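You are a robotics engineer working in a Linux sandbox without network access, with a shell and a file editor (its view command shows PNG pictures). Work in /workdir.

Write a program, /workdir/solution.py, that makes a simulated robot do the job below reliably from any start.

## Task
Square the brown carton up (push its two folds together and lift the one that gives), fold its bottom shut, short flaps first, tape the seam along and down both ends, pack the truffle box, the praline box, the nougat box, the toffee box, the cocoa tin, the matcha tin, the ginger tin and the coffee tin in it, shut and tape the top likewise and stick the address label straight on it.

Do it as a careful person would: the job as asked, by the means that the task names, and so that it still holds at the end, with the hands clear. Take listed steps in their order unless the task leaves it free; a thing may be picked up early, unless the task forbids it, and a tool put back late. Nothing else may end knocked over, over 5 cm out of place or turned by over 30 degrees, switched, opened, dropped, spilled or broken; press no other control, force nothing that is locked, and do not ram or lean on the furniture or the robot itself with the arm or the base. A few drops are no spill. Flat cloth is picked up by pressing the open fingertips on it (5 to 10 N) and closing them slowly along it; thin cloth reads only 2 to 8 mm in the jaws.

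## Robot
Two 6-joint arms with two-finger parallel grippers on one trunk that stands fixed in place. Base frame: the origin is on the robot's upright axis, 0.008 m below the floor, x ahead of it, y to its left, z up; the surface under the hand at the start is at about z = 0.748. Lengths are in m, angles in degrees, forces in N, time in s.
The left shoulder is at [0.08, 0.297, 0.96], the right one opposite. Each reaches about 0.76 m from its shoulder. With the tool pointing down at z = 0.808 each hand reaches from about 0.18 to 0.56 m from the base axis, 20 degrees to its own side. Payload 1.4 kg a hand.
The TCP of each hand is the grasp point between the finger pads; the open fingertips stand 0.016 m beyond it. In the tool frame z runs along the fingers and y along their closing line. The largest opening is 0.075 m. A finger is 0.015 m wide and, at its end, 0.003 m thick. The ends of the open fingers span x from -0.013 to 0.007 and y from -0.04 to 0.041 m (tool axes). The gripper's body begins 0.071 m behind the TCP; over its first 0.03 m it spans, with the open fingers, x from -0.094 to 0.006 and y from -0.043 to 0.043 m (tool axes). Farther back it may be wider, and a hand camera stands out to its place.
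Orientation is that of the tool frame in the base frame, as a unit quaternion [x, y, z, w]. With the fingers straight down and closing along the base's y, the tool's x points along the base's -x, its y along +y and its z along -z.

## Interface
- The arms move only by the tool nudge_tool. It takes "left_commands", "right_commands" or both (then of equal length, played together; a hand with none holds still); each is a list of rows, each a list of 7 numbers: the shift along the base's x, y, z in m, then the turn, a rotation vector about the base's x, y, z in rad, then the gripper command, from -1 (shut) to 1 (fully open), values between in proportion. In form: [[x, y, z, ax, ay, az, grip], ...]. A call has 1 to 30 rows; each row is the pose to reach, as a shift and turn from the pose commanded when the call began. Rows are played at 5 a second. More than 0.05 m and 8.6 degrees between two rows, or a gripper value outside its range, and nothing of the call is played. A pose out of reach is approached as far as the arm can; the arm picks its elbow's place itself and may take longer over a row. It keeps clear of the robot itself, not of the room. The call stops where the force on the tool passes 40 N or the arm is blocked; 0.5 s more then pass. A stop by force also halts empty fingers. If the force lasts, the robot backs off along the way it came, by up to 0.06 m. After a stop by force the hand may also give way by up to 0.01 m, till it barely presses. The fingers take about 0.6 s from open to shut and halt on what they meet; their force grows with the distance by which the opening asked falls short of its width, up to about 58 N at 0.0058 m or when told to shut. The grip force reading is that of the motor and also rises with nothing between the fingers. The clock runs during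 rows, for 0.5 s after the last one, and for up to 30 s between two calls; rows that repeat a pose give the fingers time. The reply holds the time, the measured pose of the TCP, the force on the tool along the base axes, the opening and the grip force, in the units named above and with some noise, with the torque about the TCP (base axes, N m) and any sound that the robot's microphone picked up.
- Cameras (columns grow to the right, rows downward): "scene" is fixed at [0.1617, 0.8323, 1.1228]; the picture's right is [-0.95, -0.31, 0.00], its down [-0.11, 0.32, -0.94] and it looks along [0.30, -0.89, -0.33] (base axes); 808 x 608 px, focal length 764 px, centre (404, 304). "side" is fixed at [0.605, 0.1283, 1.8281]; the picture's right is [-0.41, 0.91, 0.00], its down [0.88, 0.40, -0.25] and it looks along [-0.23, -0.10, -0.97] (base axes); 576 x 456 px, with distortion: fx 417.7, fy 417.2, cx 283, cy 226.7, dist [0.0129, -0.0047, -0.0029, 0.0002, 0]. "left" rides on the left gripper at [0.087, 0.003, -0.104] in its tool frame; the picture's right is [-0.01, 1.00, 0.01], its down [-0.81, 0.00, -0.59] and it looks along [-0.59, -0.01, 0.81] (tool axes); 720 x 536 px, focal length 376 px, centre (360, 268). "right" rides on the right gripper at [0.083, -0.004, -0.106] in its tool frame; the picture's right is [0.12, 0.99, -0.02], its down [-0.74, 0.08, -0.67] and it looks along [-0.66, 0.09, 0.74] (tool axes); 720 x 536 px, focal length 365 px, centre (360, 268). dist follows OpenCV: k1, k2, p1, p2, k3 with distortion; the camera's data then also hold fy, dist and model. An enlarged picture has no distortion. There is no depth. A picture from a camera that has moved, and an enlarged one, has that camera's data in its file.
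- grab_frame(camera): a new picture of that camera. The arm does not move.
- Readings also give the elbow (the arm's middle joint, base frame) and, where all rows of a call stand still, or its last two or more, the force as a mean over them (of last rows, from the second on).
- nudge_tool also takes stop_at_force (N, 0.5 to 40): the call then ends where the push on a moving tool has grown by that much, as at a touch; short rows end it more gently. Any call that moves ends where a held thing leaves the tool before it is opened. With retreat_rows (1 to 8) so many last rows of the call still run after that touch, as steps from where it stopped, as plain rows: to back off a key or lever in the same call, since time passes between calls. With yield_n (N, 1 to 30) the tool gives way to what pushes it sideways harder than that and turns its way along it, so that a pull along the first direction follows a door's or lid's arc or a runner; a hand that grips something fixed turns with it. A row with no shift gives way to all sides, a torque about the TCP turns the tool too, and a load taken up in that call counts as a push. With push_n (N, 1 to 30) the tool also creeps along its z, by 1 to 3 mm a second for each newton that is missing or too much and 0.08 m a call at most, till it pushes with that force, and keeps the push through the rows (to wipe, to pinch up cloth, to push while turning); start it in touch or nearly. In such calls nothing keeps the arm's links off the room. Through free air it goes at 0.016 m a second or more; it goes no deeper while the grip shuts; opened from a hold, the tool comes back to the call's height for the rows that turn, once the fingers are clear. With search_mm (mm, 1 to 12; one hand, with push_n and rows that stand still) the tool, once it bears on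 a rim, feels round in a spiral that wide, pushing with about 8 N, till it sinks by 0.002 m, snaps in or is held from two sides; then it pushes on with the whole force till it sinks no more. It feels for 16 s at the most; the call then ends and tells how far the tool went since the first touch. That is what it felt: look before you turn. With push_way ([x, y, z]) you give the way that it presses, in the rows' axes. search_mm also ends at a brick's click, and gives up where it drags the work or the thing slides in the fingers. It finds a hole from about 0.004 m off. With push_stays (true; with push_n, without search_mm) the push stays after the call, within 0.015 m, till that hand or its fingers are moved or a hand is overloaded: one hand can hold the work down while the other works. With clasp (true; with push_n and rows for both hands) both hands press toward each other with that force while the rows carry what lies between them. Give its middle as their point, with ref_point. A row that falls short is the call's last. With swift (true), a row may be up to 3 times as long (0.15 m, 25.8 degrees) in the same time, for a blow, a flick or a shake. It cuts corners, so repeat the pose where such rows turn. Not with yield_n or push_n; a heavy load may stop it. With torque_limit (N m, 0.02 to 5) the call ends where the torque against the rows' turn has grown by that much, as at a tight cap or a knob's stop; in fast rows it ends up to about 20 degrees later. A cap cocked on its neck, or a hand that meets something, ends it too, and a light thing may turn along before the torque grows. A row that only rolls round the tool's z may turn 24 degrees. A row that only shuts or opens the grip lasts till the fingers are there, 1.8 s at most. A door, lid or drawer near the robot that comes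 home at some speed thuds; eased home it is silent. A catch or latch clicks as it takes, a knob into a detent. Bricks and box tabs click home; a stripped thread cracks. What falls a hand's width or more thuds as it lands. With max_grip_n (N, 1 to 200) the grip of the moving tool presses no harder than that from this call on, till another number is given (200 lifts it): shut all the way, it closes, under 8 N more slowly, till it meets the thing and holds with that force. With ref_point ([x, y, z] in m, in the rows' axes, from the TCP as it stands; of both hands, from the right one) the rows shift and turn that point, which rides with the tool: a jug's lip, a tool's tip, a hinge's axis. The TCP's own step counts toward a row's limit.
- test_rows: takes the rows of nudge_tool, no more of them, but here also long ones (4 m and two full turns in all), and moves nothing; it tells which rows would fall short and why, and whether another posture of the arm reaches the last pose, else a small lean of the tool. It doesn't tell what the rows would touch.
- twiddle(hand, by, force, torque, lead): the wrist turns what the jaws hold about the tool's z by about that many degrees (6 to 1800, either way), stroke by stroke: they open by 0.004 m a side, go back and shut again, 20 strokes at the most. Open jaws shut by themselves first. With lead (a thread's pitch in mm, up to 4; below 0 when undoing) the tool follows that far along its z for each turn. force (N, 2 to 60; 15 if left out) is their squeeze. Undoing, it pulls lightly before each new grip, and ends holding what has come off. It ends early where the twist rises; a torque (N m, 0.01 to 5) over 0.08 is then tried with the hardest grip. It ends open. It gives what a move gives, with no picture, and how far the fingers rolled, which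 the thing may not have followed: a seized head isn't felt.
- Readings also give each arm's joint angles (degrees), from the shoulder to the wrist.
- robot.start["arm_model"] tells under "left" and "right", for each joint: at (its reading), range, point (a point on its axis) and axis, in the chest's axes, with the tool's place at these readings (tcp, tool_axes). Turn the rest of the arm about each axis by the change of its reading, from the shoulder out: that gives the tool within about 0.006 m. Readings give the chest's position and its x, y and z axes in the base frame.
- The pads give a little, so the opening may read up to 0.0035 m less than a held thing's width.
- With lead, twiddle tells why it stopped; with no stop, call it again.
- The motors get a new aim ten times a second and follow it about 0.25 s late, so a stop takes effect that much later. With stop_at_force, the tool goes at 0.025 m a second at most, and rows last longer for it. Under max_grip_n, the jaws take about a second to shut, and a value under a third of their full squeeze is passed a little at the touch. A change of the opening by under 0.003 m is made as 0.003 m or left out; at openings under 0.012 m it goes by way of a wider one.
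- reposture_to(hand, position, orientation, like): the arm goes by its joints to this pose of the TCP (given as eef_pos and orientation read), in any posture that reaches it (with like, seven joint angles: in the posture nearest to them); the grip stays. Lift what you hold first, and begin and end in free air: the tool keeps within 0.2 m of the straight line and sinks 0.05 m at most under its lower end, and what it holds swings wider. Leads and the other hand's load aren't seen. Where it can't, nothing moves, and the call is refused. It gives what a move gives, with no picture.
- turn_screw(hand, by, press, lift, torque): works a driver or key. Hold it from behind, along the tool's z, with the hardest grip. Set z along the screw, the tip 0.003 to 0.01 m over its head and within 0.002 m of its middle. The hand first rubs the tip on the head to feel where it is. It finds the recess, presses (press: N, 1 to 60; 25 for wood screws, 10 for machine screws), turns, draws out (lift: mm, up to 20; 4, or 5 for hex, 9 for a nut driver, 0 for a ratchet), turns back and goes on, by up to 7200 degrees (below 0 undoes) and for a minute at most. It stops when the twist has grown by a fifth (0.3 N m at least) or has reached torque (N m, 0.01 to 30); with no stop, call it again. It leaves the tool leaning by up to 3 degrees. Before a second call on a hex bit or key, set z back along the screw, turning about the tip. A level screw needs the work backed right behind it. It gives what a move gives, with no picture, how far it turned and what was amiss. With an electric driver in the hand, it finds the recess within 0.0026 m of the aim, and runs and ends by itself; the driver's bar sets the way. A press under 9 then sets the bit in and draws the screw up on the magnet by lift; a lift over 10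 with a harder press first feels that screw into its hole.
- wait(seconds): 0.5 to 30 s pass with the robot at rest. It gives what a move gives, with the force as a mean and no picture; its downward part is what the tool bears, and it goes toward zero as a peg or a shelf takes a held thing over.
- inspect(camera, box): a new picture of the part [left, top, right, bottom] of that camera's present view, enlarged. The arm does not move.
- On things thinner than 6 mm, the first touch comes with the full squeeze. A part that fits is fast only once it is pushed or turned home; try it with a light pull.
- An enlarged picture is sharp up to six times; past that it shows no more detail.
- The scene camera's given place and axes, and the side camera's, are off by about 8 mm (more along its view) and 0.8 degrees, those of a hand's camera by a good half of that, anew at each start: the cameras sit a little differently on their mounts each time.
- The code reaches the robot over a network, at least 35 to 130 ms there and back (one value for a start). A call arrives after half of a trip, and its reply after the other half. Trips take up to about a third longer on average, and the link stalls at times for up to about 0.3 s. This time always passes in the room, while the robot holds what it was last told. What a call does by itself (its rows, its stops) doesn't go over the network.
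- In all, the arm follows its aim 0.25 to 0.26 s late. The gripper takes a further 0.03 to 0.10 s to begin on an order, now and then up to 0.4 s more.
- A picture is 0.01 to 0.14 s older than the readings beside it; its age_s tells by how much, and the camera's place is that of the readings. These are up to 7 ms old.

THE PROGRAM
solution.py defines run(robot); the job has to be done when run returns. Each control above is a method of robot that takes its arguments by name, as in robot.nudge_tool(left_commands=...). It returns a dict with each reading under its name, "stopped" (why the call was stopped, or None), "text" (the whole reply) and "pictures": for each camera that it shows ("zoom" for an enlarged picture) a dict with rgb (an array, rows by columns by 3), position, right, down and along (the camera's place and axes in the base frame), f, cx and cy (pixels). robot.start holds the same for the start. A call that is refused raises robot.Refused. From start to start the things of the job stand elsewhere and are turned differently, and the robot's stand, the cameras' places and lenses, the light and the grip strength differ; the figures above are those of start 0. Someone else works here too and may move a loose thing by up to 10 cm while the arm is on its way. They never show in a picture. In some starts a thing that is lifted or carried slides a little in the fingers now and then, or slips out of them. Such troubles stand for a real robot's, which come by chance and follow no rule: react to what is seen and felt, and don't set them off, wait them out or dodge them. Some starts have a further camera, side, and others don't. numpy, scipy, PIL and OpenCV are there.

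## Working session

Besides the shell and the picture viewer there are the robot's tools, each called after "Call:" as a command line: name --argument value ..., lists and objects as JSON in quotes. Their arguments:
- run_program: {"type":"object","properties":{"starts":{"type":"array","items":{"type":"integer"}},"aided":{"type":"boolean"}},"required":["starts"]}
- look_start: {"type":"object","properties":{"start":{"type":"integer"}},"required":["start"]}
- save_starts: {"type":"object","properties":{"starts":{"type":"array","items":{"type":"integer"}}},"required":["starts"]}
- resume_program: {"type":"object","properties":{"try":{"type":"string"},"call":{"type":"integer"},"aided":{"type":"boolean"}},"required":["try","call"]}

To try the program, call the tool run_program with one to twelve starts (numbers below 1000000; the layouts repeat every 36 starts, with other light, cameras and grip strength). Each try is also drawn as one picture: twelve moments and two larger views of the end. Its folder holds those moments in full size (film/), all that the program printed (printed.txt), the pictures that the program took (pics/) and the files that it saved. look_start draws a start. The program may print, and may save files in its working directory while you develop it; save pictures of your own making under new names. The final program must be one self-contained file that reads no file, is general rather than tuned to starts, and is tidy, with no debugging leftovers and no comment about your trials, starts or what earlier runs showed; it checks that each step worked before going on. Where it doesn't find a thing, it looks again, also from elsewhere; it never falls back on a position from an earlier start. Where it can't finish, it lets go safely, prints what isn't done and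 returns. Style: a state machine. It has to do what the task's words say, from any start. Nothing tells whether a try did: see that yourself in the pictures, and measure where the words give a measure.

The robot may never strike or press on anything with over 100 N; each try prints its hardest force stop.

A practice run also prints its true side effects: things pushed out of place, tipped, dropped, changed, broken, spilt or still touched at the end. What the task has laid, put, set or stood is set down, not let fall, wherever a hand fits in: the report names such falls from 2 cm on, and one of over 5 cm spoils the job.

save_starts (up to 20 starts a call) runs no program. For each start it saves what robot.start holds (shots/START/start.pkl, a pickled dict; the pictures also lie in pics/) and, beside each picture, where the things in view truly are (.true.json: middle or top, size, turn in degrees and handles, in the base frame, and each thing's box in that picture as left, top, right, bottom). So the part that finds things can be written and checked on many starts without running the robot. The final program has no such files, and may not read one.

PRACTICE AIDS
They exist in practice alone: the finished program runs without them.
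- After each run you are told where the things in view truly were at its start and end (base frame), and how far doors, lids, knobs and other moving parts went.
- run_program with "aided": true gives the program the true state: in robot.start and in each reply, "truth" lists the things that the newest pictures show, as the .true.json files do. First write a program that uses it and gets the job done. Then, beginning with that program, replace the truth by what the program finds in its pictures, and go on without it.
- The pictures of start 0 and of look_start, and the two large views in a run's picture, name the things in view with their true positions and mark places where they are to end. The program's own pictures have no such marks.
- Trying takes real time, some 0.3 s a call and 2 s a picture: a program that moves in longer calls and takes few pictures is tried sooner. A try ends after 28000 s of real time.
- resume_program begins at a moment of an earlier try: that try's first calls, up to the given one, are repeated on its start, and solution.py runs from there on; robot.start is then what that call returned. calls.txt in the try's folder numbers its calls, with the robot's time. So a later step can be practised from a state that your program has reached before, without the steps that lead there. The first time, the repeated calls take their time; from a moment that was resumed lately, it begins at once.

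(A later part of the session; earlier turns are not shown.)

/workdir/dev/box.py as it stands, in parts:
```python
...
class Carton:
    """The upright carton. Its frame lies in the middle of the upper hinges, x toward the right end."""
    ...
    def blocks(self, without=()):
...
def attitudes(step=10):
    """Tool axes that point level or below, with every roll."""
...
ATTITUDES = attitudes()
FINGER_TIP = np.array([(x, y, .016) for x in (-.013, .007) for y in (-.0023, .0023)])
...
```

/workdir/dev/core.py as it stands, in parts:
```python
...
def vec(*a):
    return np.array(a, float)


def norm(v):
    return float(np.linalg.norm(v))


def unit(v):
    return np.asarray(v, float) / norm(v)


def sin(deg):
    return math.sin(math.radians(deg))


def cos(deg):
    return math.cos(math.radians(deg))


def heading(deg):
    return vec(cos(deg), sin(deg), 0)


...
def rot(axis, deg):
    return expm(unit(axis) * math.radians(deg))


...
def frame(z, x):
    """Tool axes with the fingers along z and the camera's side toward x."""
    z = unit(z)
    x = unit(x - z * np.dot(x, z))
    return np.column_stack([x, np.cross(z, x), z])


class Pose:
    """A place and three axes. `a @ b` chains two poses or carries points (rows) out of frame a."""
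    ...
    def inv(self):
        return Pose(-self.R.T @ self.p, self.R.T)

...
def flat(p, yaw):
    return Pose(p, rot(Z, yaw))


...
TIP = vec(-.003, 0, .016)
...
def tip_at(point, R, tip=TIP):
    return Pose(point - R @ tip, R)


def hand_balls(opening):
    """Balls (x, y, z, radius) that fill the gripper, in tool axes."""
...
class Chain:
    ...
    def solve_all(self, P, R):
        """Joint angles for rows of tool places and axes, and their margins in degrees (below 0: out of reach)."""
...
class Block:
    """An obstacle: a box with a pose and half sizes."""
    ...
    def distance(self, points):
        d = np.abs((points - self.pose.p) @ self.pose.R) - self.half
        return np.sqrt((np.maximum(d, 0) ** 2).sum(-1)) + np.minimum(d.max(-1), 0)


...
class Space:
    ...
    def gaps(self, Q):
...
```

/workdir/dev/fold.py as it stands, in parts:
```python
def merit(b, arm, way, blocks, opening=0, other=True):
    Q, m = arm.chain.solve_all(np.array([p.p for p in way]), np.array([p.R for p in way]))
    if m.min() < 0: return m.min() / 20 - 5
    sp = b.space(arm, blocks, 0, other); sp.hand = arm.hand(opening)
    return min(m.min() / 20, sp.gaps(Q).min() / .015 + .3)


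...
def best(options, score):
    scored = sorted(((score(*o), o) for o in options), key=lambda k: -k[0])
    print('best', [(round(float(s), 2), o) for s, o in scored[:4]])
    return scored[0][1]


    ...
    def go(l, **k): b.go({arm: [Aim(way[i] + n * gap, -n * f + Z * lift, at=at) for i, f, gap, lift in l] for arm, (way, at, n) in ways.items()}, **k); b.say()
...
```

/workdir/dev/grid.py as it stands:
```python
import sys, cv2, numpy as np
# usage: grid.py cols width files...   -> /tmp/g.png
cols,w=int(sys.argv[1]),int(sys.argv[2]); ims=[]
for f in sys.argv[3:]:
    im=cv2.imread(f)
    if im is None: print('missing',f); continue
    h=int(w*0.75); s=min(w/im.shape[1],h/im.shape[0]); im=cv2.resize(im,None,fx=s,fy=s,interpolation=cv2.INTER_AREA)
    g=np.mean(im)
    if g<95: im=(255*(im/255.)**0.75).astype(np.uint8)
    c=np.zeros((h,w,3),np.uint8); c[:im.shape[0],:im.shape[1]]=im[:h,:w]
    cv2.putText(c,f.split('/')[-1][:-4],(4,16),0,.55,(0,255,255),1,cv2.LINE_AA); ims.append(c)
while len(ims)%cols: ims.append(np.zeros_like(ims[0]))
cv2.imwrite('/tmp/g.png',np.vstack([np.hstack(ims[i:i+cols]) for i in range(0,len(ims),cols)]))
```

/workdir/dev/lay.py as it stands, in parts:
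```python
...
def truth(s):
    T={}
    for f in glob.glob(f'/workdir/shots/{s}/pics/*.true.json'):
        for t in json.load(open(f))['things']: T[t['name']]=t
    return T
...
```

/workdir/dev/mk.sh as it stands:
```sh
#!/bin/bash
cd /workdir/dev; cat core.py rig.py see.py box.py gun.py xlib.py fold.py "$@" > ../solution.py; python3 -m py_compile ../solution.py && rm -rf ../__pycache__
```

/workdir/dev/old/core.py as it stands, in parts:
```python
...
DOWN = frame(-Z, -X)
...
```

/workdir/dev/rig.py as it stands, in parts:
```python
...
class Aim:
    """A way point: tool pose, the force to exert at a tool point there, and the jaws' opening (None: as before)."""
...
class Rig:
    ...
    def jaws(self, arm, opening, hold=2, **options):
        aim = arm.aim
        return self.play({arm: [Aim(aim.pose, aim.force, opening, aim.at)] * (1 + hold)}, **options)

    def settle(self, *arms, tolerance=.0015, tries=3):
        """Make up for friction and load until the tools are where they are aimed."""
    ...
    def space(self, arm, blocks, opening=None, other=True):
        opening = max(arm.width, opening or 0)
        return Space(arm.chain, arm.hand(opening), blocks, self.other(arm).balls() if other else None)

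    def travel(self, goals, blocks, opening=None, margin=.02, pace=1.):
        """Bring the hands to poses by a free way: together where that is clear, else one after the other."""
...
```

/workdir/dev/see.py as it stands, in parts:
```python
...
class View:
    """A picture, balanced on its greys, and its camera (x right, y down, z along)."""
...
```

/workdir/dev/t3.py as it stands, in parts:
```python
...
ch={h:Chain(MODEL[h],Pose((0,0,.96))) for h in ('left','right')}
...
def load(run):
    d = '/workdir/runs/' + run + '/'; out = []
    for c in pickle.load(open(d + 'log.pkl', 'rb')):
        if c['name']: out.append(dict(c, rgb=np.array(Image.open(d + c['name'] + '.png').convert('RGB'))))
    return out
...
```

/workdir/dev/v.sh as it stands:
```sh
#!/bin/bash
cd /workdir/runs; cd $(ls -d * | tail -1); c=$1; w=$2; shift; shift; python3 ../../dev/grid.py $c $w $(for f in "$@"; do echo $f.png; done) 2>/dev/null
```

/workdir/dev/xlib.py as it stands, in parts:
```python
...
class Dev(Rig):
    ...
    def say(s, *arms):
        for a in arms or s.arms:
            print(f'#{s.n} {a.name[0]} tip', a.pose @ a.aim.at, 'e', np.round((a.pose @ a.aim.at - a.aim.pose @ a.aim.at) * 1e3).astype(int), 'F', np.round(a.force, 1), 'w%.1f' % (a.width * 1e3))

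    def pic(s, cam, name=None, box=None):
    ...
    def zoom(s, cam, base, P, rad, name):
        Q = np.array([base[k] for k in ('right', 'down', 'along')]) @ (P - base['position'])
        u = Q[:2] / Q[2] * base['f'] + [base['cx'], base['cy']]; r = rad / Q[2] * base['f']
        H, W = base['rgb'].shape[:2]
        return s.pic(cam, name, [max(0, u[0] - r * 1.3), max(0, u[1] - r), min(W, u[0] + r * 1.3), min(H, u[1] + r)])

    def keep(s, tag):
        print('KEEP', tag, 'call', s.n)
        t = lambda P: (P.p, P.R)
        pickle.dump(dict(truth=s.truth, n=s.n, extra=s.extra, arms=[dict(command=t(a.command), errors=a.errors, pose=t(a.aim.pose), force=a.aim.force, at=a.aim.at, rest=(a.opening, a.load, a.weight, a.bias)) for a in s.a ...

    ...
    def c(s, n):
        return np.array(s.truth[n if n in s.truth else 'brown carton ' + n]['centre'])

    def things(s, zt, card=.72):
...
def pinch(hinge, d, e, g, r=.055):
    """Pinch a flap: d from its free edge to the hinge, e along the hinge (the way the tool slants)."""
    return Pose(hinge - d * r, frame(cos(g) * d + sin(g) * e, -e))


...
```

Call:
run_program --starts '[0]' --aided true

```text
start 0: the program ran to its end; ended at 26 s after 24 calls; force stops 0; side effects: order label is still touched; picture: runs/057_start0/film.png
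truly, at the start (base frame, m): brown carton middle [0.387, 0.045, 0.749], turned -89.0 degrees; truffle box middle [0.423, 0.257, 0.766], turned -152.0 degrees; brown carton inside top [0.343, 0.044, 0.831], turned -89.0 degrees; praline box middle [0.328, 0.382, 0.766], turned 79.0 degrees; nougat box middle [0.602, 0.26, 0.766], turned 83.0 degrees; toffee box middle [0.51, 0.197, 0.766], turned -107.0 degrees; cocoa tin middle [0.322, 0.272, 0.766], turned 84.0 degrees; matcha tin middle [0.476, 0.336, 0.766], turned -6.0 degrees; ginger tin middle [0.392, 0.38, 0.766], turned 173.0 degrees; coffee tin middle [0.311, 0.206, 0.766], turned 79.0 degrees; address label middle [0.366, -0.559, 0.823], turned -68.0 degrees; brown carton back bottom flap middle [0.3, -0.117, 0.759], turned to 0.0 degrees (shut 90.0, open 0.0); brown carton front bottom flap middle [0.296, 0.043, 0.749], turned to 0.0 degrees (shut 90.0, open 0.0); brown carton left bottom flap middle [0.299, 0.078, 0.756], turned to 0.0 degrees (shut 90.0, open 0.0); brown carton back wall middle [0.391, -0.115, 0.759], turned to 178.0 degrees (shut 90.0, open 0.0); brown carton left wall middle [0.387, 0.08, 0.756], turned to 2.0 degrees (shut 90.0, open 0.0)
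truly, at the end (base frame, m): brown carton middle [0.387, 0.045, 0.749], turned -89.0 degrees; truffle box middle [0.423, 0.257, 0.766], turned -152.0 degrees; brown carton inside top [0.343, 0.044, 0.831], turned -89.0 degrees; praline box middle [0.328, 0.382, 0.766], turned 79.0 degrees; nougat box middle [0.602, 0.26, 0.766], turned 83.0 degrees; toffee box middle [0.51, 0.197, 0.766], turned -107.0 degrees; cocoa tin middle [0.322, 0.272, 0.766], turned 84.0 degrees; matcha tin middle [0.476, 0.336, 0.766], turned -6.0 degrees; ginger tin middle [0.392, 0.38, 0.766], turned 173.0 degrees; coffee tin middle [0.311, 0.206, 0.766], turned 79.0 degrees; address label middle [0.324, -0.574, 0.845], turned -68.0 degrees; label feeder middle [0.396, -0.546, 0.785], turned -68.0 degrees; red tape gun middle [0.37, -0.36, 0.777], turned -11.0 degrees; brown carton left bottom flap middle [0.299, 0.078, 0.756], turned to 0.0 degrees (shut 90.0, open 0.0); brown carton left wall middle [0.387, 0.08, 0.756], turned to 2.0 degrees (shut 90.0, open 0.0); brown carton front bottom flap middle [0.296, 0.043, 0.749], turned to 0.0 degrees (shut 90.0, open 0.0)
truly, parts that move: brown carton back bottom flap turns from 90 (shut) to 0 (open) degrees: 0 at the start, 0 to 0 on the way, 0 at the end; brown carton front bottom flap turns from 90 (shut) to 0 (open) degrees: 0 at the start, 0 to 0 on the way, 0 at the end; brown carton left bottom flap turns from 90 (shut) to 0 (open) degrees: 0 at the start, 0 to 0 on the way, 0 at the end; brown carton back wall turns from 90 (shut) to 0 (open) degrees: 178 at the start, 178 to 178 on the way, 178 at the end; brown carton left wall turns from 90 (shut) to 0 (open) degrees: 2 at the start, 2 to 2 on the way, 2 at the end
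best [(1.16, (0, 25, 1)), (-7.64, (0, 25, -1))]
KEEP near call 10
#15 r tip [ 0.3331 -0.5722  0.8292] e [2 1 6] F [-0.7 -1.3 -0.2] w0.4
{'name': 'address label', 'centre': [0.367, -0.558, 0.83], 'size': [0.065, 0.1, 0.0], 'yaw': -68.0, 'tilt': 0, 'foot_top_z': [0.823, 0.837]}
KEEP gripped call 17
#18 r tip [ 0.3198 -0.575   0.836 ] e [3 4 1] F [ 0.5  0.8 -0.6] w0.4
{'name': 'address label', 'centre': [0.355, -0.56, 0.833], 'size': [0.065, 0.1, 0.0], 'yaw': -68.0, 'tilt': 10, 'foot_top_z': [0.823, 0.843]}
#20 r tip [ 0.3067 -0.5823  0.8475] e [4 2 0] F [ 0.3  0.9 -0.5] w0.4
{'name': 'address label', 'centre': [0.341, -0.568, 0.839], 'size': [0.065, 0.1, 0.0], 'yaw': -68.0, 'tilt': 18, 'foot_top_z': [0.823, 0.855]}
#22 r tip [ 0.292  -0.5873  0.8605] e [3 3 1] F [ 0.3  1.6 -0.7] w0.4
{'name': 'address label', 'centre': [0.324, -0.574, 0.845], 'size': [0.065, 0.1, 0.0], 'yaw': -68.0, 'tilt': 28, 'foot_top_z': [0.823, 0.867]}
KEEP off call 24
```

```bash
cd /workdir/dev; ./v.sh 4 400 a b c e f g h i j1 j2 j3 k
```

```text
(no output)
```

View /tmp/g.png

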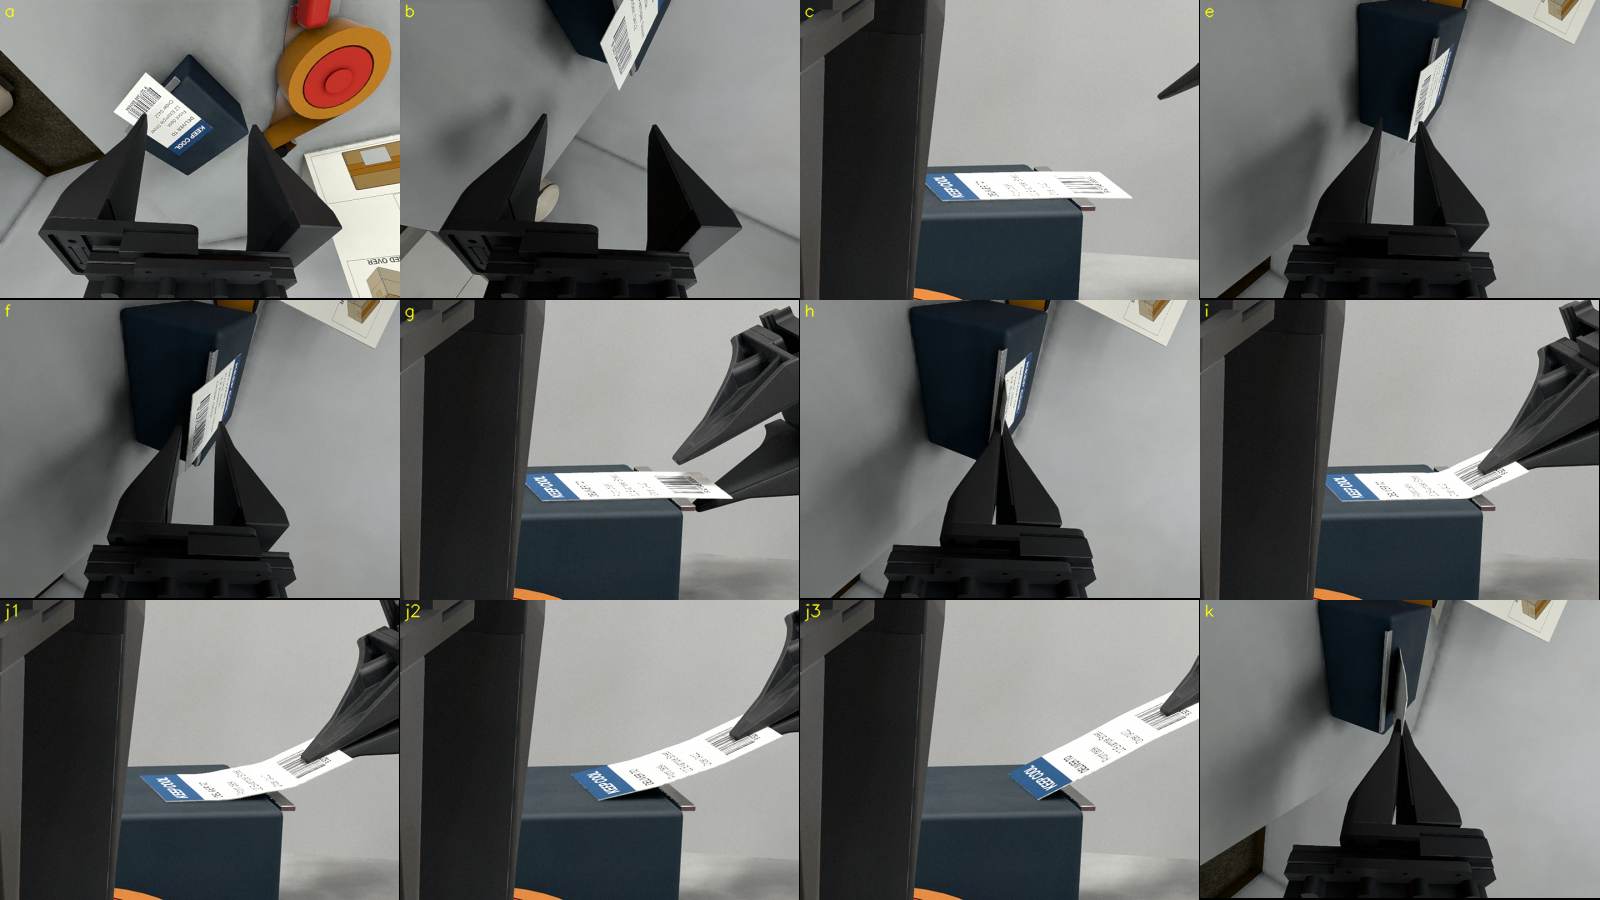

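```bash
cd /workdir/dev; cat > e24.py <<'EOF'

def att(psi,tau,cam):
    return frame(heading(psi)*cos(tau)-Z*sin(tau),cam*heading(psi+90))
def run(robot):
    b=Dev(robot,'057_start0/near',cal=0); L,R=b.arms; zt=.748
    t=b.truth.pop('address label'); B=b.things(zt); c=np.array(t['centre']); a=t['yaw']+90; d=heading(a)
    B.append(Block(flat(c+d*.04-Z*.04,a),(.06,.06,.04))); rel,tau=-45,30
    sc=b.pic('scene'); sd=b.pic('side')
    G=vec(.40,-.10,zt+.0125); a2=140; d2=heading(a2)
    pose=lambda c,a,cam: tip_at(c-heading(a)*.036,att(a+rel,tau,cam))
    cam,=best(product((1,-1)),lambda cam:merit(b,R,[pose(c,a,cam),pose(G,a2,cam)],B[1:-1],.02))
    P=pose(c,a,cam); u=heading(a+rel/2)
    b.travel({R:P+-u*.045},B,opening=.025); b.settle(R)
    b.go({R:P},speed=.04); b.settle(R); b.zoom('scene',sc,c,.08,'a')
    b.jaws(R,0,hold=4); b.say(R); b.zoom('scene',sc,c,.08,'b'); print(b.truth['address label'])
    b.go({R:[P+(Z*.012-d*.015)*3,P+Z*.06+-d*.05]},speed=.04,hold=1); b.zoom('scene',sc,c,.1,'c'); print(b.truth['address label'])
    P=pose(G,a2,cam)
    b.travel({R:P+Z*.08},B+[Block(Pose((.4,-.4,zt)),(.2,.3,.07))]); b.settle(R); b.keep('over')
    def look(n): b.zoom('scene',sc,G,.08,n); print(n,b.truth['address label'])
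    for h in (.04,.02,.006):
        b.go({R:P+Z*h+d2*(.086-math.sqrt(.086**2-h*h))},speed=.03,hold=1); look(f'd{int(h*1e3)}')
    b.say(R)
    RL=frame(-Z*cos(25)+heading(-50)*sin(25),d2); K=FINGER_TIP[(FINGER_TIP@RL.T)[:,2].argmin()]
    Q=lambda s: tip_at(G+d2*s,RL,K)
    b.travel({L:Q(.035)+Z*.03},B,opening=0); b.settle(L)
    b.go({L:[Aim(Q(.035),at=K),Aim(Q(.035),-Z*8,at=K)]},speed=.04,hold=2); look('e'); b.keep('pressed')
    b.go({R:Aim(P+Z*.004,opening=.012)},hold=3); look('f')
    b.go({R:P+Z*.002+-heading(a2+rel)*.015},speed=.02,hold=1); look('g'); b.say(R)
    b.go({R:P+Z*.004+-heading(a2+rel)*.05},speed=.03,hold=1); look('h'); b.say(R)
    b.go({R:P+Z*.05+-heading(a2+rel)*.12}); b.keep('free')
    b.go({L:Aim(Q(-.04),-Z*8,at=K)},speed=.04,hold=1); b.go({L:[Aim(Q(-.04),at=K),Q(0)+Z*.07]}); look('i'); b.pic('left','j')
EOF
./mk.sh e24.py
```

```text
(no output)
```

Call:
resume_program --try "057_start0" --call 10 --aided true

```text
start 0: the program ran to its end; ended at 63 s after 37 calls; force stops 0; side effects: none; picture: runs/058_start0/film.png
truly, at the start (base frame, m): brown carton middle [0.387, 0.045, 0.749], turned -89.0 degrees; truffle box middle [0.423, 0.257, 0.766], turned -152.0 degrees; brown carton inside top [0.343, 0.044, 0.831], turned -89.0 degrees; praline box middle [0.328, 0.382, 0.766], turned 79.0 degrees; nougat box middle [0.602, 0.26, 0.766], turned 83.0 degrees; toffee box middle [0.51, 0.197, 0.766], turned -107.0 degrees; cocoa tin middle [0.322, 0.272, 0.766], turned 84.0 degrees; matcha tin middle [0.476, 0.336, 0.766], turned -6.0 degrees; ginger tin middle [0.392, 0.38, 0.766], turned 173.0 degrees; coffee tin middle [0.311, 0.206, 0.766], turned 79.0 degrees; address label middle [0.366, -0.559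, 0.823], turned -68.0 degrees; brown carton back bottom flap middle [0.3, -0.117, 0.759], turned to 0.0 degrees (shut 90.0, open 0.0); brown carton front bottom flap middle [0.296, 0.043, 0.749], turned to 0.0 degrees (shut 90.0, open 0.0); brown carton left bottom flap middle [0.299, 0.078, 0.756], turned to 0.0 degrees (shut 90.0, open 0.0); brown carton back wall middle [0.391, -0.115, 0.759], turned to 178.0 degrees (shut 90.0, open 0.0); brown carton left wall middle [0.387, 0.08, 0.756], turned to 2.0 degrees (shut 90.0, open 0.0)
truly, at the end (base frame, m): brown carton middle [0.404, 0.021, 0.749], turned -85.0 degrees; truffle box middle [0.423, 0.257, 0.766], turned -152.0 degrees; brown carton inside top [0.359, 0.017, 0.831], turned -85.0 degrees; praline box middle [0.328, 0.382, 0.766], turned 79.0 degrees; nougat box middle [0.602, 0.26, 0.766], turned 83.0 degrees; toffee box middle [0.51, 0.197, 0.766], turned -107.0 degrees; cocoa tin middle [0.322, 0.272, 0.766], turned 84.0 degrees; matcha tin middle [0.476, 0.336, 0.766], turned -6.0 degrees; ginger tin middle [0.392, 0.38, 0.766], turned 173.0 degrees; coffee tin middle [0.311, 0.206, 0.766], turned 79.0 degrees; address label middle [0.433, -0.126, 0.761], turned 55.0 degrees; brown carton back wall middle [0.418, -0.138, 0.759], turned to 178.0 degrees (shut 90.0, open 0.0); brown carton right wall middle [0.421, -0.174, 0.752], turned to 2.0 degrees (shut 90.0, open 0.0); brown carton back bottom flap middle [0.327, -0.147, 0.759], turned to 0.0 degrees (shut 90.0, open 0.0); red tape gun middle [0.37, -0.36, 0.777], turned -10.0 degrees; brown carton right top flap middle [0.508, -0.166, 0.752], turned to 0.0 degrees (shut 90.0, open 0.0)
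truly, parts that move: brown carton back bottom flap turns from 90 (shut) to 0 (open) degrees: 0 at the start, 0 to 0 on the way, 0 at the end; brown carton front bottom flap turns from 90 (shut) to 0 (open) degrees: 0 at the start, 0 to 0 on the way, 0 at the end; brown carton left bottom flap turns from 90 (shut) to 0 (open) degrees: 0 at the start, 0 to 0 on the way, 0 at the end; brown carton back wall turns from 90 (shut) to 0 (open) degrees: 178 at the start, 178 to 178 on the way, 178 at the end; brown carton left wall turns from 90 (shut) to 0 (open) degrees: 2 at the start, 2 to 2 on the way, 2 at the end; brown carton back top flap turns from 90 (shut) to 0 (open) degrees: 0 at the start, 0 to 0 on the way, 0 at the end; brown carton front top flap turns from 90 (shut) to 0 (open) degrees: 0 at the start, 0 to 0 on the way, 0 at the end; brown carton right wall turns from 90 (shut) to 0 (open) degrees: 2 at the start, 2 to 2 on the way, 2 at the end
best [(0.88, (1,)), (-7.84, (-1,))]
#20 r tip [ 0.3321 -0.5703  0.8222] e [ 0  2 -1] F [-1.6  0.9 -0.1] w7.9
{'name': 'address label', 'centre': [0.367, -0.559, 0.83], 'size': [0.065, 0.1, 0.0], 'yaw': -67.0, 'tilt': 0, 'foot_top_z': [0.823, 0.837]}
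{'name': 'address label', 'centre': [0.315, -0.573, 0.861], 'size': [0.065, 0.1, 0.0], 'yaw': -72.0, 'tilt': 37, 'foot_top_z': [0.827, 0.896]}
KEEP over call 24
d40 {'name': 'address label', 'centre': [0.405, -0.102, 0.792], 'size': [0.065, 0.1, 0.0], 'yaw': 45.0, 'tilt': 33, 'foot_top_z': [0.761, 0.823]}
d20 {'name': 'address label', 'centre': [0.406, -0.098, 0.781], 'size': [0.065, 0.1, 0.0], 'yaw': 45.0, 'tilt': 24, 'foot_top_z': [0.761, 0.802]}
d6 {'name': 'address label', 'centre': [0.408, -0.098, 0.775], 'size': [0.065, 0.1, 0.0], 'yaw': 45.0, 'tilt': 21, 'foot_top_z': [0.761, 0.789]}
#30 r tip [ 0.426  -0.1223  0.7687] e [-1  1  2] F [-2.8  1.1  1.7] w0.4
e {'name': 'address label', 'centre': [0.408, -0.098, 0.775], 'size': [0.065, 0.1, 0.0], 'yaw': 45.0, 'tilt': 20, 'foot_top_z': [0.761, 0.789]}
KEEP pressed call 36
f {'name': 'address label', 'centre': [0.407, -0.102, 0.769], 'size': [0.065, 0.1, 0.0], 'yaw': 52.0, 'tilt': 3, 'foot_top_z': [0.759, 0.78]}
g {'name': 'address label', 'centre': [0.407, -0.103, 0.766], 'size': [0.065, 0.1, 0.0], 'yaw': 52.0, 'tilt': 3, 'foot_top_z': [0.759, 0.773]}
#40 r tip [ 0.4286 -0.1359  0.7655] e [0 2 3] F [-2.   0.8  0.8] w12.2
h {'name': 'address label', 'centre': [0.407, -0.104, 0.761], 'size': [0.065, 0.1, 0.0], 'yaw': 52.0, 'tilt': 3, 'foot_top_z': [0.759, 0.763]}
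#42 r tip [ 0.4319 -0.1703  0.7661] e [0 3 2] F [-1.9  1.   0.7] w12.2
KEEP free call 43
i {'name': 'address label', 'centre': [0.433, -0.126, 0.761], 'size': [0.065, 0.1, 0.0], 'yaw': 55.0, 'tilt': 0, 'foot_top_z': [0.761, 0.762]}
```

```bash
cd /workdir/dev; ./v.sh 4 400 a b c d40 d6 e f g h i j
```

```text
(no output)
```

View /tmp/g.png

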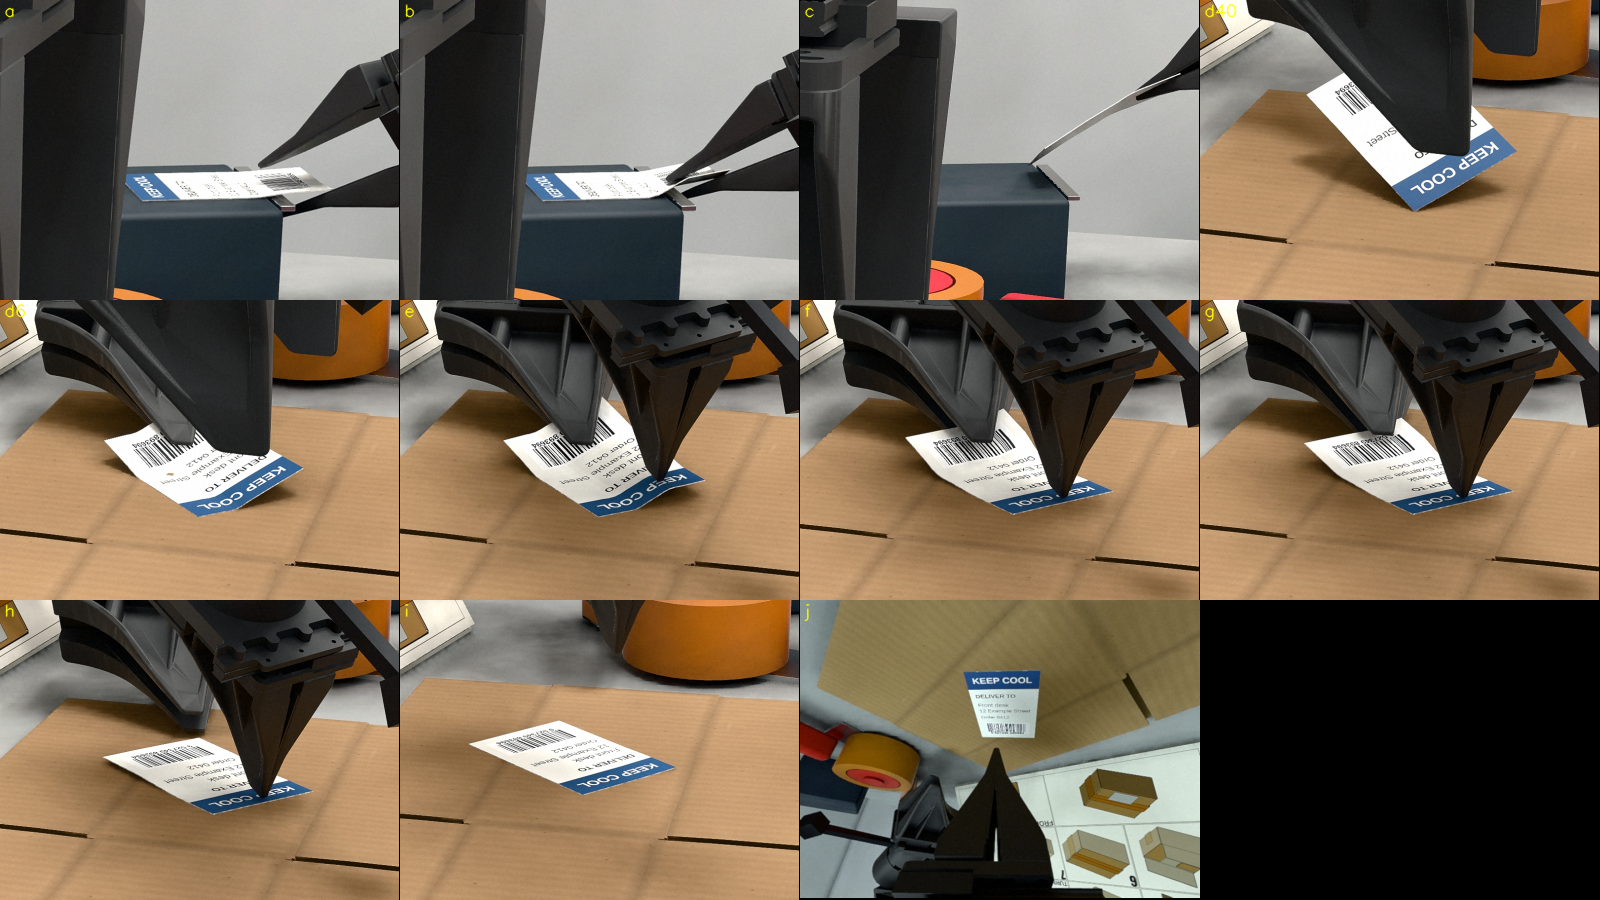

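```bash
cd /workdir/dev
cat lay.py | head -30; ./q <<'EOF'
from t3 import *
import json,glob
def truth(n):
    T={}
    for f in sorted(glob.glob(f'/workdir/shots/{n}/pics/*.true.json')):
        for t in json.load(open(f))['things']: T.setdefault(t['name'],t)
    return T
for n in range(18):
    T=truth(n); T2=truth(n+36); c=T['brown carton']; m=np.array(c['centre'])+heading(c['yaw'])*.08
    G=[t for k,t in T.items() if k.endswith(('tin','box'))]
    same=max(norm(np.array(T2[t['name']]['centre'])[:2]-t['centre'][:2]) for t in G if t['name'] in T2)
    print(n,np.round(m,2),int(c['yaw']),{k[13:]:t['now'] for k,t in T.items() if k.endswith('left wall')},'r',sorted(int(100*norm((np.array(t['centre'])-ch['left'].base)[:2])) for t in G),'tilt',max(t['tilt'] for t in G),'mind %.3f'%min(norm(np.array(a['centre'])-b['centre']) for a in G for b in G if a is not b),'d36 %.2f'%same)
EOF
```

```text
import json,glob,numpy as np,cv2,math,pickle
def truth(s):
    T={}
    for f in glob.glob(f'/workdir/shots/{s}/pics/*.true.json'):
        for t in json.load(open(f))['things']: T[t['name']]=t
    return T
if __name__=='__main__':
  ims=[]
  for s in range(18):
    T=truth(s); T={**truth(s+36),**T}; S=330
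    st=pickle.load(open(f'/workdir/shots/{s}/start.pkl','rb')); c=st['pictures']['side']
    zt=T['brown carton']['foot_top_z'][0]
    v,u=np.mgrid[0:int(.9*S),0:int(1.4*S)]
    P=np.stack([.95-v/S,.65-u/S,np.full(u.shape,zt)],-1)-c['position']
    Q=P@np.array([c['right'],c['down'],c['along']]).T
    im=cv2.remap(c['rgb'][...,::-1],(Q[...,0]/Q[...,2]*c['f']+c['cx']).astype('f4'),(Q[...,1]/Q[...,2]*c['f']+c['cy']).astype('f4'),cv2.INTER_LINEAR)
    im=np.clip(im*(140/np.percentile(im,70)),0,255).astype('u1').copy()
    px=lambda x,y:(int((.65-y)*S),int((.95-x)*S))
    for n,t in T.items():
        if n.endswith(('tin','box')): cv2.circle(im,px(*t['centre'][:2]),9,(0,255,0),1)
    cv2.circle(im,px(.40,-.03),int(.14*S),(255,0,0),1)
    for y in (.3,-.3): cv2.circle(im,px(.06,y),int(.48*S),(0,0,255),1)
    cv2.putText(im,str(s),(4,16),0,.6,(0,255,255),2); ims.append(im)
  cv2.imwrite('/tmp/g.png',np.vstack([np.hstack(ims[i:i+3]) for i in range(0,9,3)]))
  cv2.imwrite('/tmp/h.png',np.vstack([np.hstack(ims[i:i+3]) for i in range(9,18,3)]))
0 [ 0.39 -0.03  0.75] -89 {'left wall': 2.0} r [26, 26, 28, 34, 36, 41, 46, 54] tilt 0 mind 0.064 d36 0.00
1 [ 0.47 -0.04  0.74] -77 {'left wall': 2.0} r [31, 35, 46, 48, 50, 61, 62, 69] tilt 0 mind 0.090 d36 0.00
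2 [0.47 0.05 0.73] -83 {'left wall': 2.0} r [39, 40, 46, 51, 55, 61, 63, 71] tilt 0 mind 0.090 d36 0.00
3 [0.42 0.01 0.73] -81 {'left wall': 2.0} r [20, 30, 33, 40, 41, 46, 49, 56] tilt 0 mind 0.095 d36 0.00
4 [0.31 0.01 0.75] -84 {} r [18, 24, 27, 30, 42, 45, 52, 59] tilt 0 mind 0.082 d36 0.00
5 [0.43 0.05 0.74] -80 {} r [28, 33, 38, 47, 47, 56, 56, 62] tilt 0 mind 0.095 d36 0.00
6 [ 0.47 -0.04  0.73] -93 {} r [32, 40, 40, 41, 44, 58, 67, 67] tilt 0 mind 0.087 d36 0.00
7 [ 0.38 -0.08  0.74] -94 {'left wall': 2.0} r [29, 37, 46, 46, 52, 54, 60, 63] tilt 0 mind 0.079 d36 0.00
8 [ 0.4  -0.02  0.74] -88 {'left wall': 2.0} r [29, 33, 36, 38, 46, 50, 50, 58] tilt 0 mind 0.082 d36 0.00
9 [ 0.42 -0.15  0.75] -89 {} r [24, 30, 33, 41, 47, 50, 56, 63] tilt 0 mind 0.073 d36 0.00
10 [ 0.44 -0.02  0.75] -106 {'left wall': 2.0} r [40, 41, 50, 52, 54, 61, 63, 66] tilt 0 mind 0.087 d36 0.00
11 [ 0.49 -0.03  0.74] -58 {'left wall': 2.0} r [28, 44, 45, 49, 56, 62, 64, 68] tilt 0 mind 0.086 d36 0.00
12 [ 0.39 -0.03  0.74] -83 {'left wall': 2.0} r [22, 24, 26, 33, 34, 42, 48, 59] tilt 0 mind 0.071 d36 0.00
13 [ 0.5  -0.06  0.74] -73 {'left wall': 2.0} r [32, 35, 37, 44, 53, 58, 66, 71] tilt 0 mind 0.080 d36 0.00
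14 [ 0.35 -0.12  0.73] -95 {'left wall': 2.0} r [29, 35, 40, 43, 43, 50, 58, 60] tilt 0 mind 0.078 d36 0.00
15 [ 0.5  -0.05  0.74] -80 {'left wall': 2.0} r [32, 37, 42, 45, 54, 64, 69, 72] tilt 0 mind 0.081 d36 0.00
16 [0.53 0.04 0.73] -88 {} r [26, 29, 31, 33, 43, 44, 57, 60] tilt 0 mind 0.095 d36 0.00
17 [0.41 0.09 0.75] -93 {} r [30, 31, 37, 41, 50, 51, 56, 60] tilt 0 mind 0.072 d36 0.00
```

```bash
cd /workdir/dev; cat > t7.py <<'EOF'
from t3 import *
L=ch['left']; zt=.74
A=attitudes(5); A=A[(A[:,2,2]<-.7)&(abs(A[:,2,1])<sin(21))]
H=hand_balls(.052)
def study(r,rel,h=.022,open_side=None):
    C=Carton(flat(vec(.06,.3,zt+.1045)+heading(-35)*r,-35-rel),.1045)
    if open_side: C.folds[open_side]=-50
    B=C.blocks(); off=np.einsum('nij,kj->nki',A,H[:,:3]-TIP); out=[]
    for y in (.052,.028,0,-.028,-.052):
        row=[]
        for x in (-.029,0,.029):
            p=C.pose@vec(x,y,h-.1045); Q,m=L.solve_all(p-A@TIP,A); k=m>3
            if not k.any(): row.append(-99); continue
            g=np.min([(b.distance(off[k]+p)-H[:,3]).min(1) for b in B],0)
            q=(off[k]+p-C.pose.p)@C.pose.R; low=q[:,:,2]<(.08 if not open_side else 0)
            g=np.minimum(g,np.where(low,np.minimum(.115-abs(q[:,:,0]),.08-abs(q[:,:,1]))-H[:,3],1).min(1))
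            row.append(int(g.max()*1e3))
        out.append('%4d%4d%4d'%tuple(row))
    return out
if __name__=='__main__':
  for r in (.38,.44,.48,.52):
    print('r',r); o=[study(r,rel) for rel in (0,30,60,90)]
    for rows in zip(*o): print('  |'.join(rows))
EOF
python3 t7.py
```

```text
r 0.38
  -1  -1  -1  |  -1  -1  -1  |  -1  -1  -1  |  -2  -2  -2
  10   8   2  |  10   8   3  |  10   8   8  |  10   8  12
   7   7   3  |   8   8   4  |   8   8   8  |   8   8   9
   9   8   3  |  10   9   8  |  11   8  12  |  11   8  12
  -1  -1  -1  |  -1  -1   0  |  -1  -1  -1  |  -1  -1  -1
r 0.44
  -1  -1  -1  |  -1  -1  -1  |  -1  -1  -1  |  -2  -2  -2
  10   8   2  |  10   8   3  |  10   8   8  |  10   8  12
   7   7   3  |   8   8   4  |   8   8   8  |   8   8   9
   9   8   3  |   8   9   8  |  11   8  12  |  11   8  12
  -1  -1  -1  |  -1  -1   0  |  -1  -1  -1  |  -1  -1  -1
r 0.48
  -1  -1  -1  |  -1  -1  -1  |  -1  -1  -1  |  -2  -2  -2
   4   6   2  |   9   7   3  |  10   8   8  |  10   8  12
  -1   3   3  |   2   8   4  |   7   8   8  |   8   8   9
   0   8   3  |   2   6   8  |   4   8  12  |  11   8  12
  -2  -1  -1  |  -3  -1   0  |  -2  -1  -1  |  -3  -3  -3
r 0.52
  -7  -7  -1  |  -1  -1  -1  |  -1  -1  -1  |  -2  -2  -2
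  -8  -3   2  |  -1   1   3  |  10   7   8  |  10   8  12
 -14  -6   3  |  -8  -3   2  |   2   8   8  |   8   8   7
 -11  -3   3  |  -5   5   4  |   0   8  12  |   5   7   3
 -12  -6  -1  |  -7  -1  -1  |  -6  -3  -3  |  -7  -8  -8
```

```bash
cd /workdir
ls runs/057_start0/pics | head -8; cat runs/057_start0/pics/*right.json | head -c 700; echo; head -5 runs/057_start0/calls.txt | cut -c1-200; df -h . | tail -1; du -sh runs; free -m | head -2; cd dev; ./q <<'EOF'
from t3 import *
s=pickle.load(open('/workdir/shots/0/start.pkl','rb')); print([k for k in s if not k.startswith('right')]); print({k:(v if k!='rgb' else 0) for k,v in s['pictures']['scene'].items()})
for n in range(18):
    s=pickle.load(open(f'/workdir/shots/{n}/start.pkl','rb')); c=s['pictures']['scene']; print(n,np.round(c['position'],2),c['rgb'].shape[:2],int(c['f']),[k for k in s['pictures'] if s['pictures'][k].get('dist')],{s['pictures'][k].get('model') for k in s['pictures']},np.round(s['left_eef_pos'],2),np.round(s['right_eef_pos'],2))
EOF
```

```text
000_left.json
000_left.png
000_right.json
000_right.png
000_scene.json
000_scene.png
000_side.json
000_side.png
{"position": [0.1877, -0.0319, 1.0691], "right": [-0.1241, 0.9919, 0.0239], "down": [0.7408, 0.0767, 0.6673], "along": [0.6601, 0.1005, -0.7444], "f": 365.3, "cx": 360.0, "cy": 268.0, "age_s": 0.04}{"position": [0.2551, -0.4634, 1.0257], "right": [0.406, 0.9137, 0.0162], "down": [0.6482, -0.3005, 0.6996], "along": [0.6441, -0.2735, -0.7143], "f": 365.3, "cx": 360.0, "cy": 268.0, "age_s": 0.038}{"position": [0.2058, -0.4797, 0.8949], "right": [0.4797, -0.0484, 0.876], "down": [-0.7858, -0.4679, 0.4045], "along": [0.3904, -0.8824, -0.2624], "f": 365.3, "cx": 360.0, "cy": 268.0, "age_s": 0.016}{"position": [0.1558, -0.5545, 0.8712], "right": [0.3284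, 0.2771, 0.903], "down": [-0.2647, -0.8907, 0
1 3.2 s nudge_tool
2 3.3 s grab_frame
3 7.8 s nudge_tool
4 7.9 s grab_frame
5 8.3 s grab_frame
/dev/vda        252G  2.2G   80G   3% /
454M	runs
               total        used        free      shared  buff/cache   available
Mem:            3984         241        3822          13          89        3743
['stopped', 'text', 'time', 'left_eef_pos', 'left_orientation', 'left_ft_force', 'left_torque', 'left_gripper_width', 'left_gripper_force', 'left_joint angles', 'left_elbow', 'chest position', 'chest axes', 'pictures', 'arm_model']
{'position': array([0.1617, 0.8323, 1.1228]), 'right': array([-0.9493, -0.3145,  0.    ]), 'down': array([-0.1051,  0.3172, -0.9425]), 'along': array([ 0.2964, -0.8947, -0.3342]), 'f': 764.3, 'cx': 404.0, 'cy': 304.0, 'age_s': 0.102, 'rgb': 0}Traceback (most recent call last):
  File "<stdin>", line 4, in <module>
ValueError: The truth value of an array with more than one element is ambiguous. Use a.any() or a.all()
```

```bash
mkdir -p /workdir/src; cd /workdir/src; cp ../dev/core.py 1_core.py; cp ../dev/rig.py 2_rig.py
cat > ../dev/e25.py <<'EOF'

def run(robot):
    b=Dev(robot); L,R=b.arms; zt=.745
    B=[Block(Pose((.6,0,zt)),(.45,.9,.11)),Block(Pose((.8,0,zt+.12)),(.2,.6,.2))]
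    for i,(lean,r,z,yaw) in enumerate([(0,.3,1.0,y) for y in (35,0,-35)]+[(30,.37,1.13,y) for y in (-35,0,35)]):
        b.travel({a:Pose(vec(*a.chain.base[:2],z)+heading(yaw)*r,rot(Z,yaw)@rot(Y,-lean)@DOWN) for a in b.arms},B)
        for a in b.arms: b.pic(a.name,f'{a.name}{i}')
        if i==4: b.pic('scene','scene'); b.pic('side','side')
    t=b.truth['brown carton']; c=np.array(t['centre'])+heading(t['yaw'])*.08
    tours={}
    for a in b.arms:
        d=robot.start['pictures'][a.name]; k=a.name+'_'
        M=Pose(robot.start[k+'eef_pos'],Rotation.from_quat(robot.start[k+'orientation']).as_matrix()).inv()@View(d).pose
        sight=M.R@unit(vec(0,-.25,1)); Rs=ATTITUDES; Rs=Rs[(Rs@sight)[:,2]<-.6]
        P=np.vstack([c+Y*np.sign(a.chain.base[1])*.06-Rs@(M.p+sight*d) for d in (.24,.34)]); Rs=np.tile(Rs,(2,1,1))
        Q,m=a.chain.solve_all(P,Rs); Q=Q[m>12]; Q=Q[b.space(a,B,.075,False).gaps(Q)>.01]
        chosen=[a.q]
        for _ in range(8):
            chosen.append(Q[np.min([np.linalg.norm((Q-q)*(1,1,1,1,1.3,.6),axis=1) for q in chosen],0).argmax()])
        order=[chosen.pop(0)]
        while chosen: order.append(chosen.pop(int(np.argmin([abs(q-order[-1]).max() for q in chosen]))))
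        tours[a]=order[1:]
    for i in range(8):
        try: b.travel({a:a.chain.pose(q[i]) for a,q in tours.items()},B)
        except Trouble as e: print(i,e); continue
        for a in b.arms: b.pic(a.name,f'{a.name}{i+6}')
    pickle.dump(b.truth,open('truth.pkl','wb'))
EOF
cd ../dev; ./mk.sh e25.py
```

```text
(no output)
```

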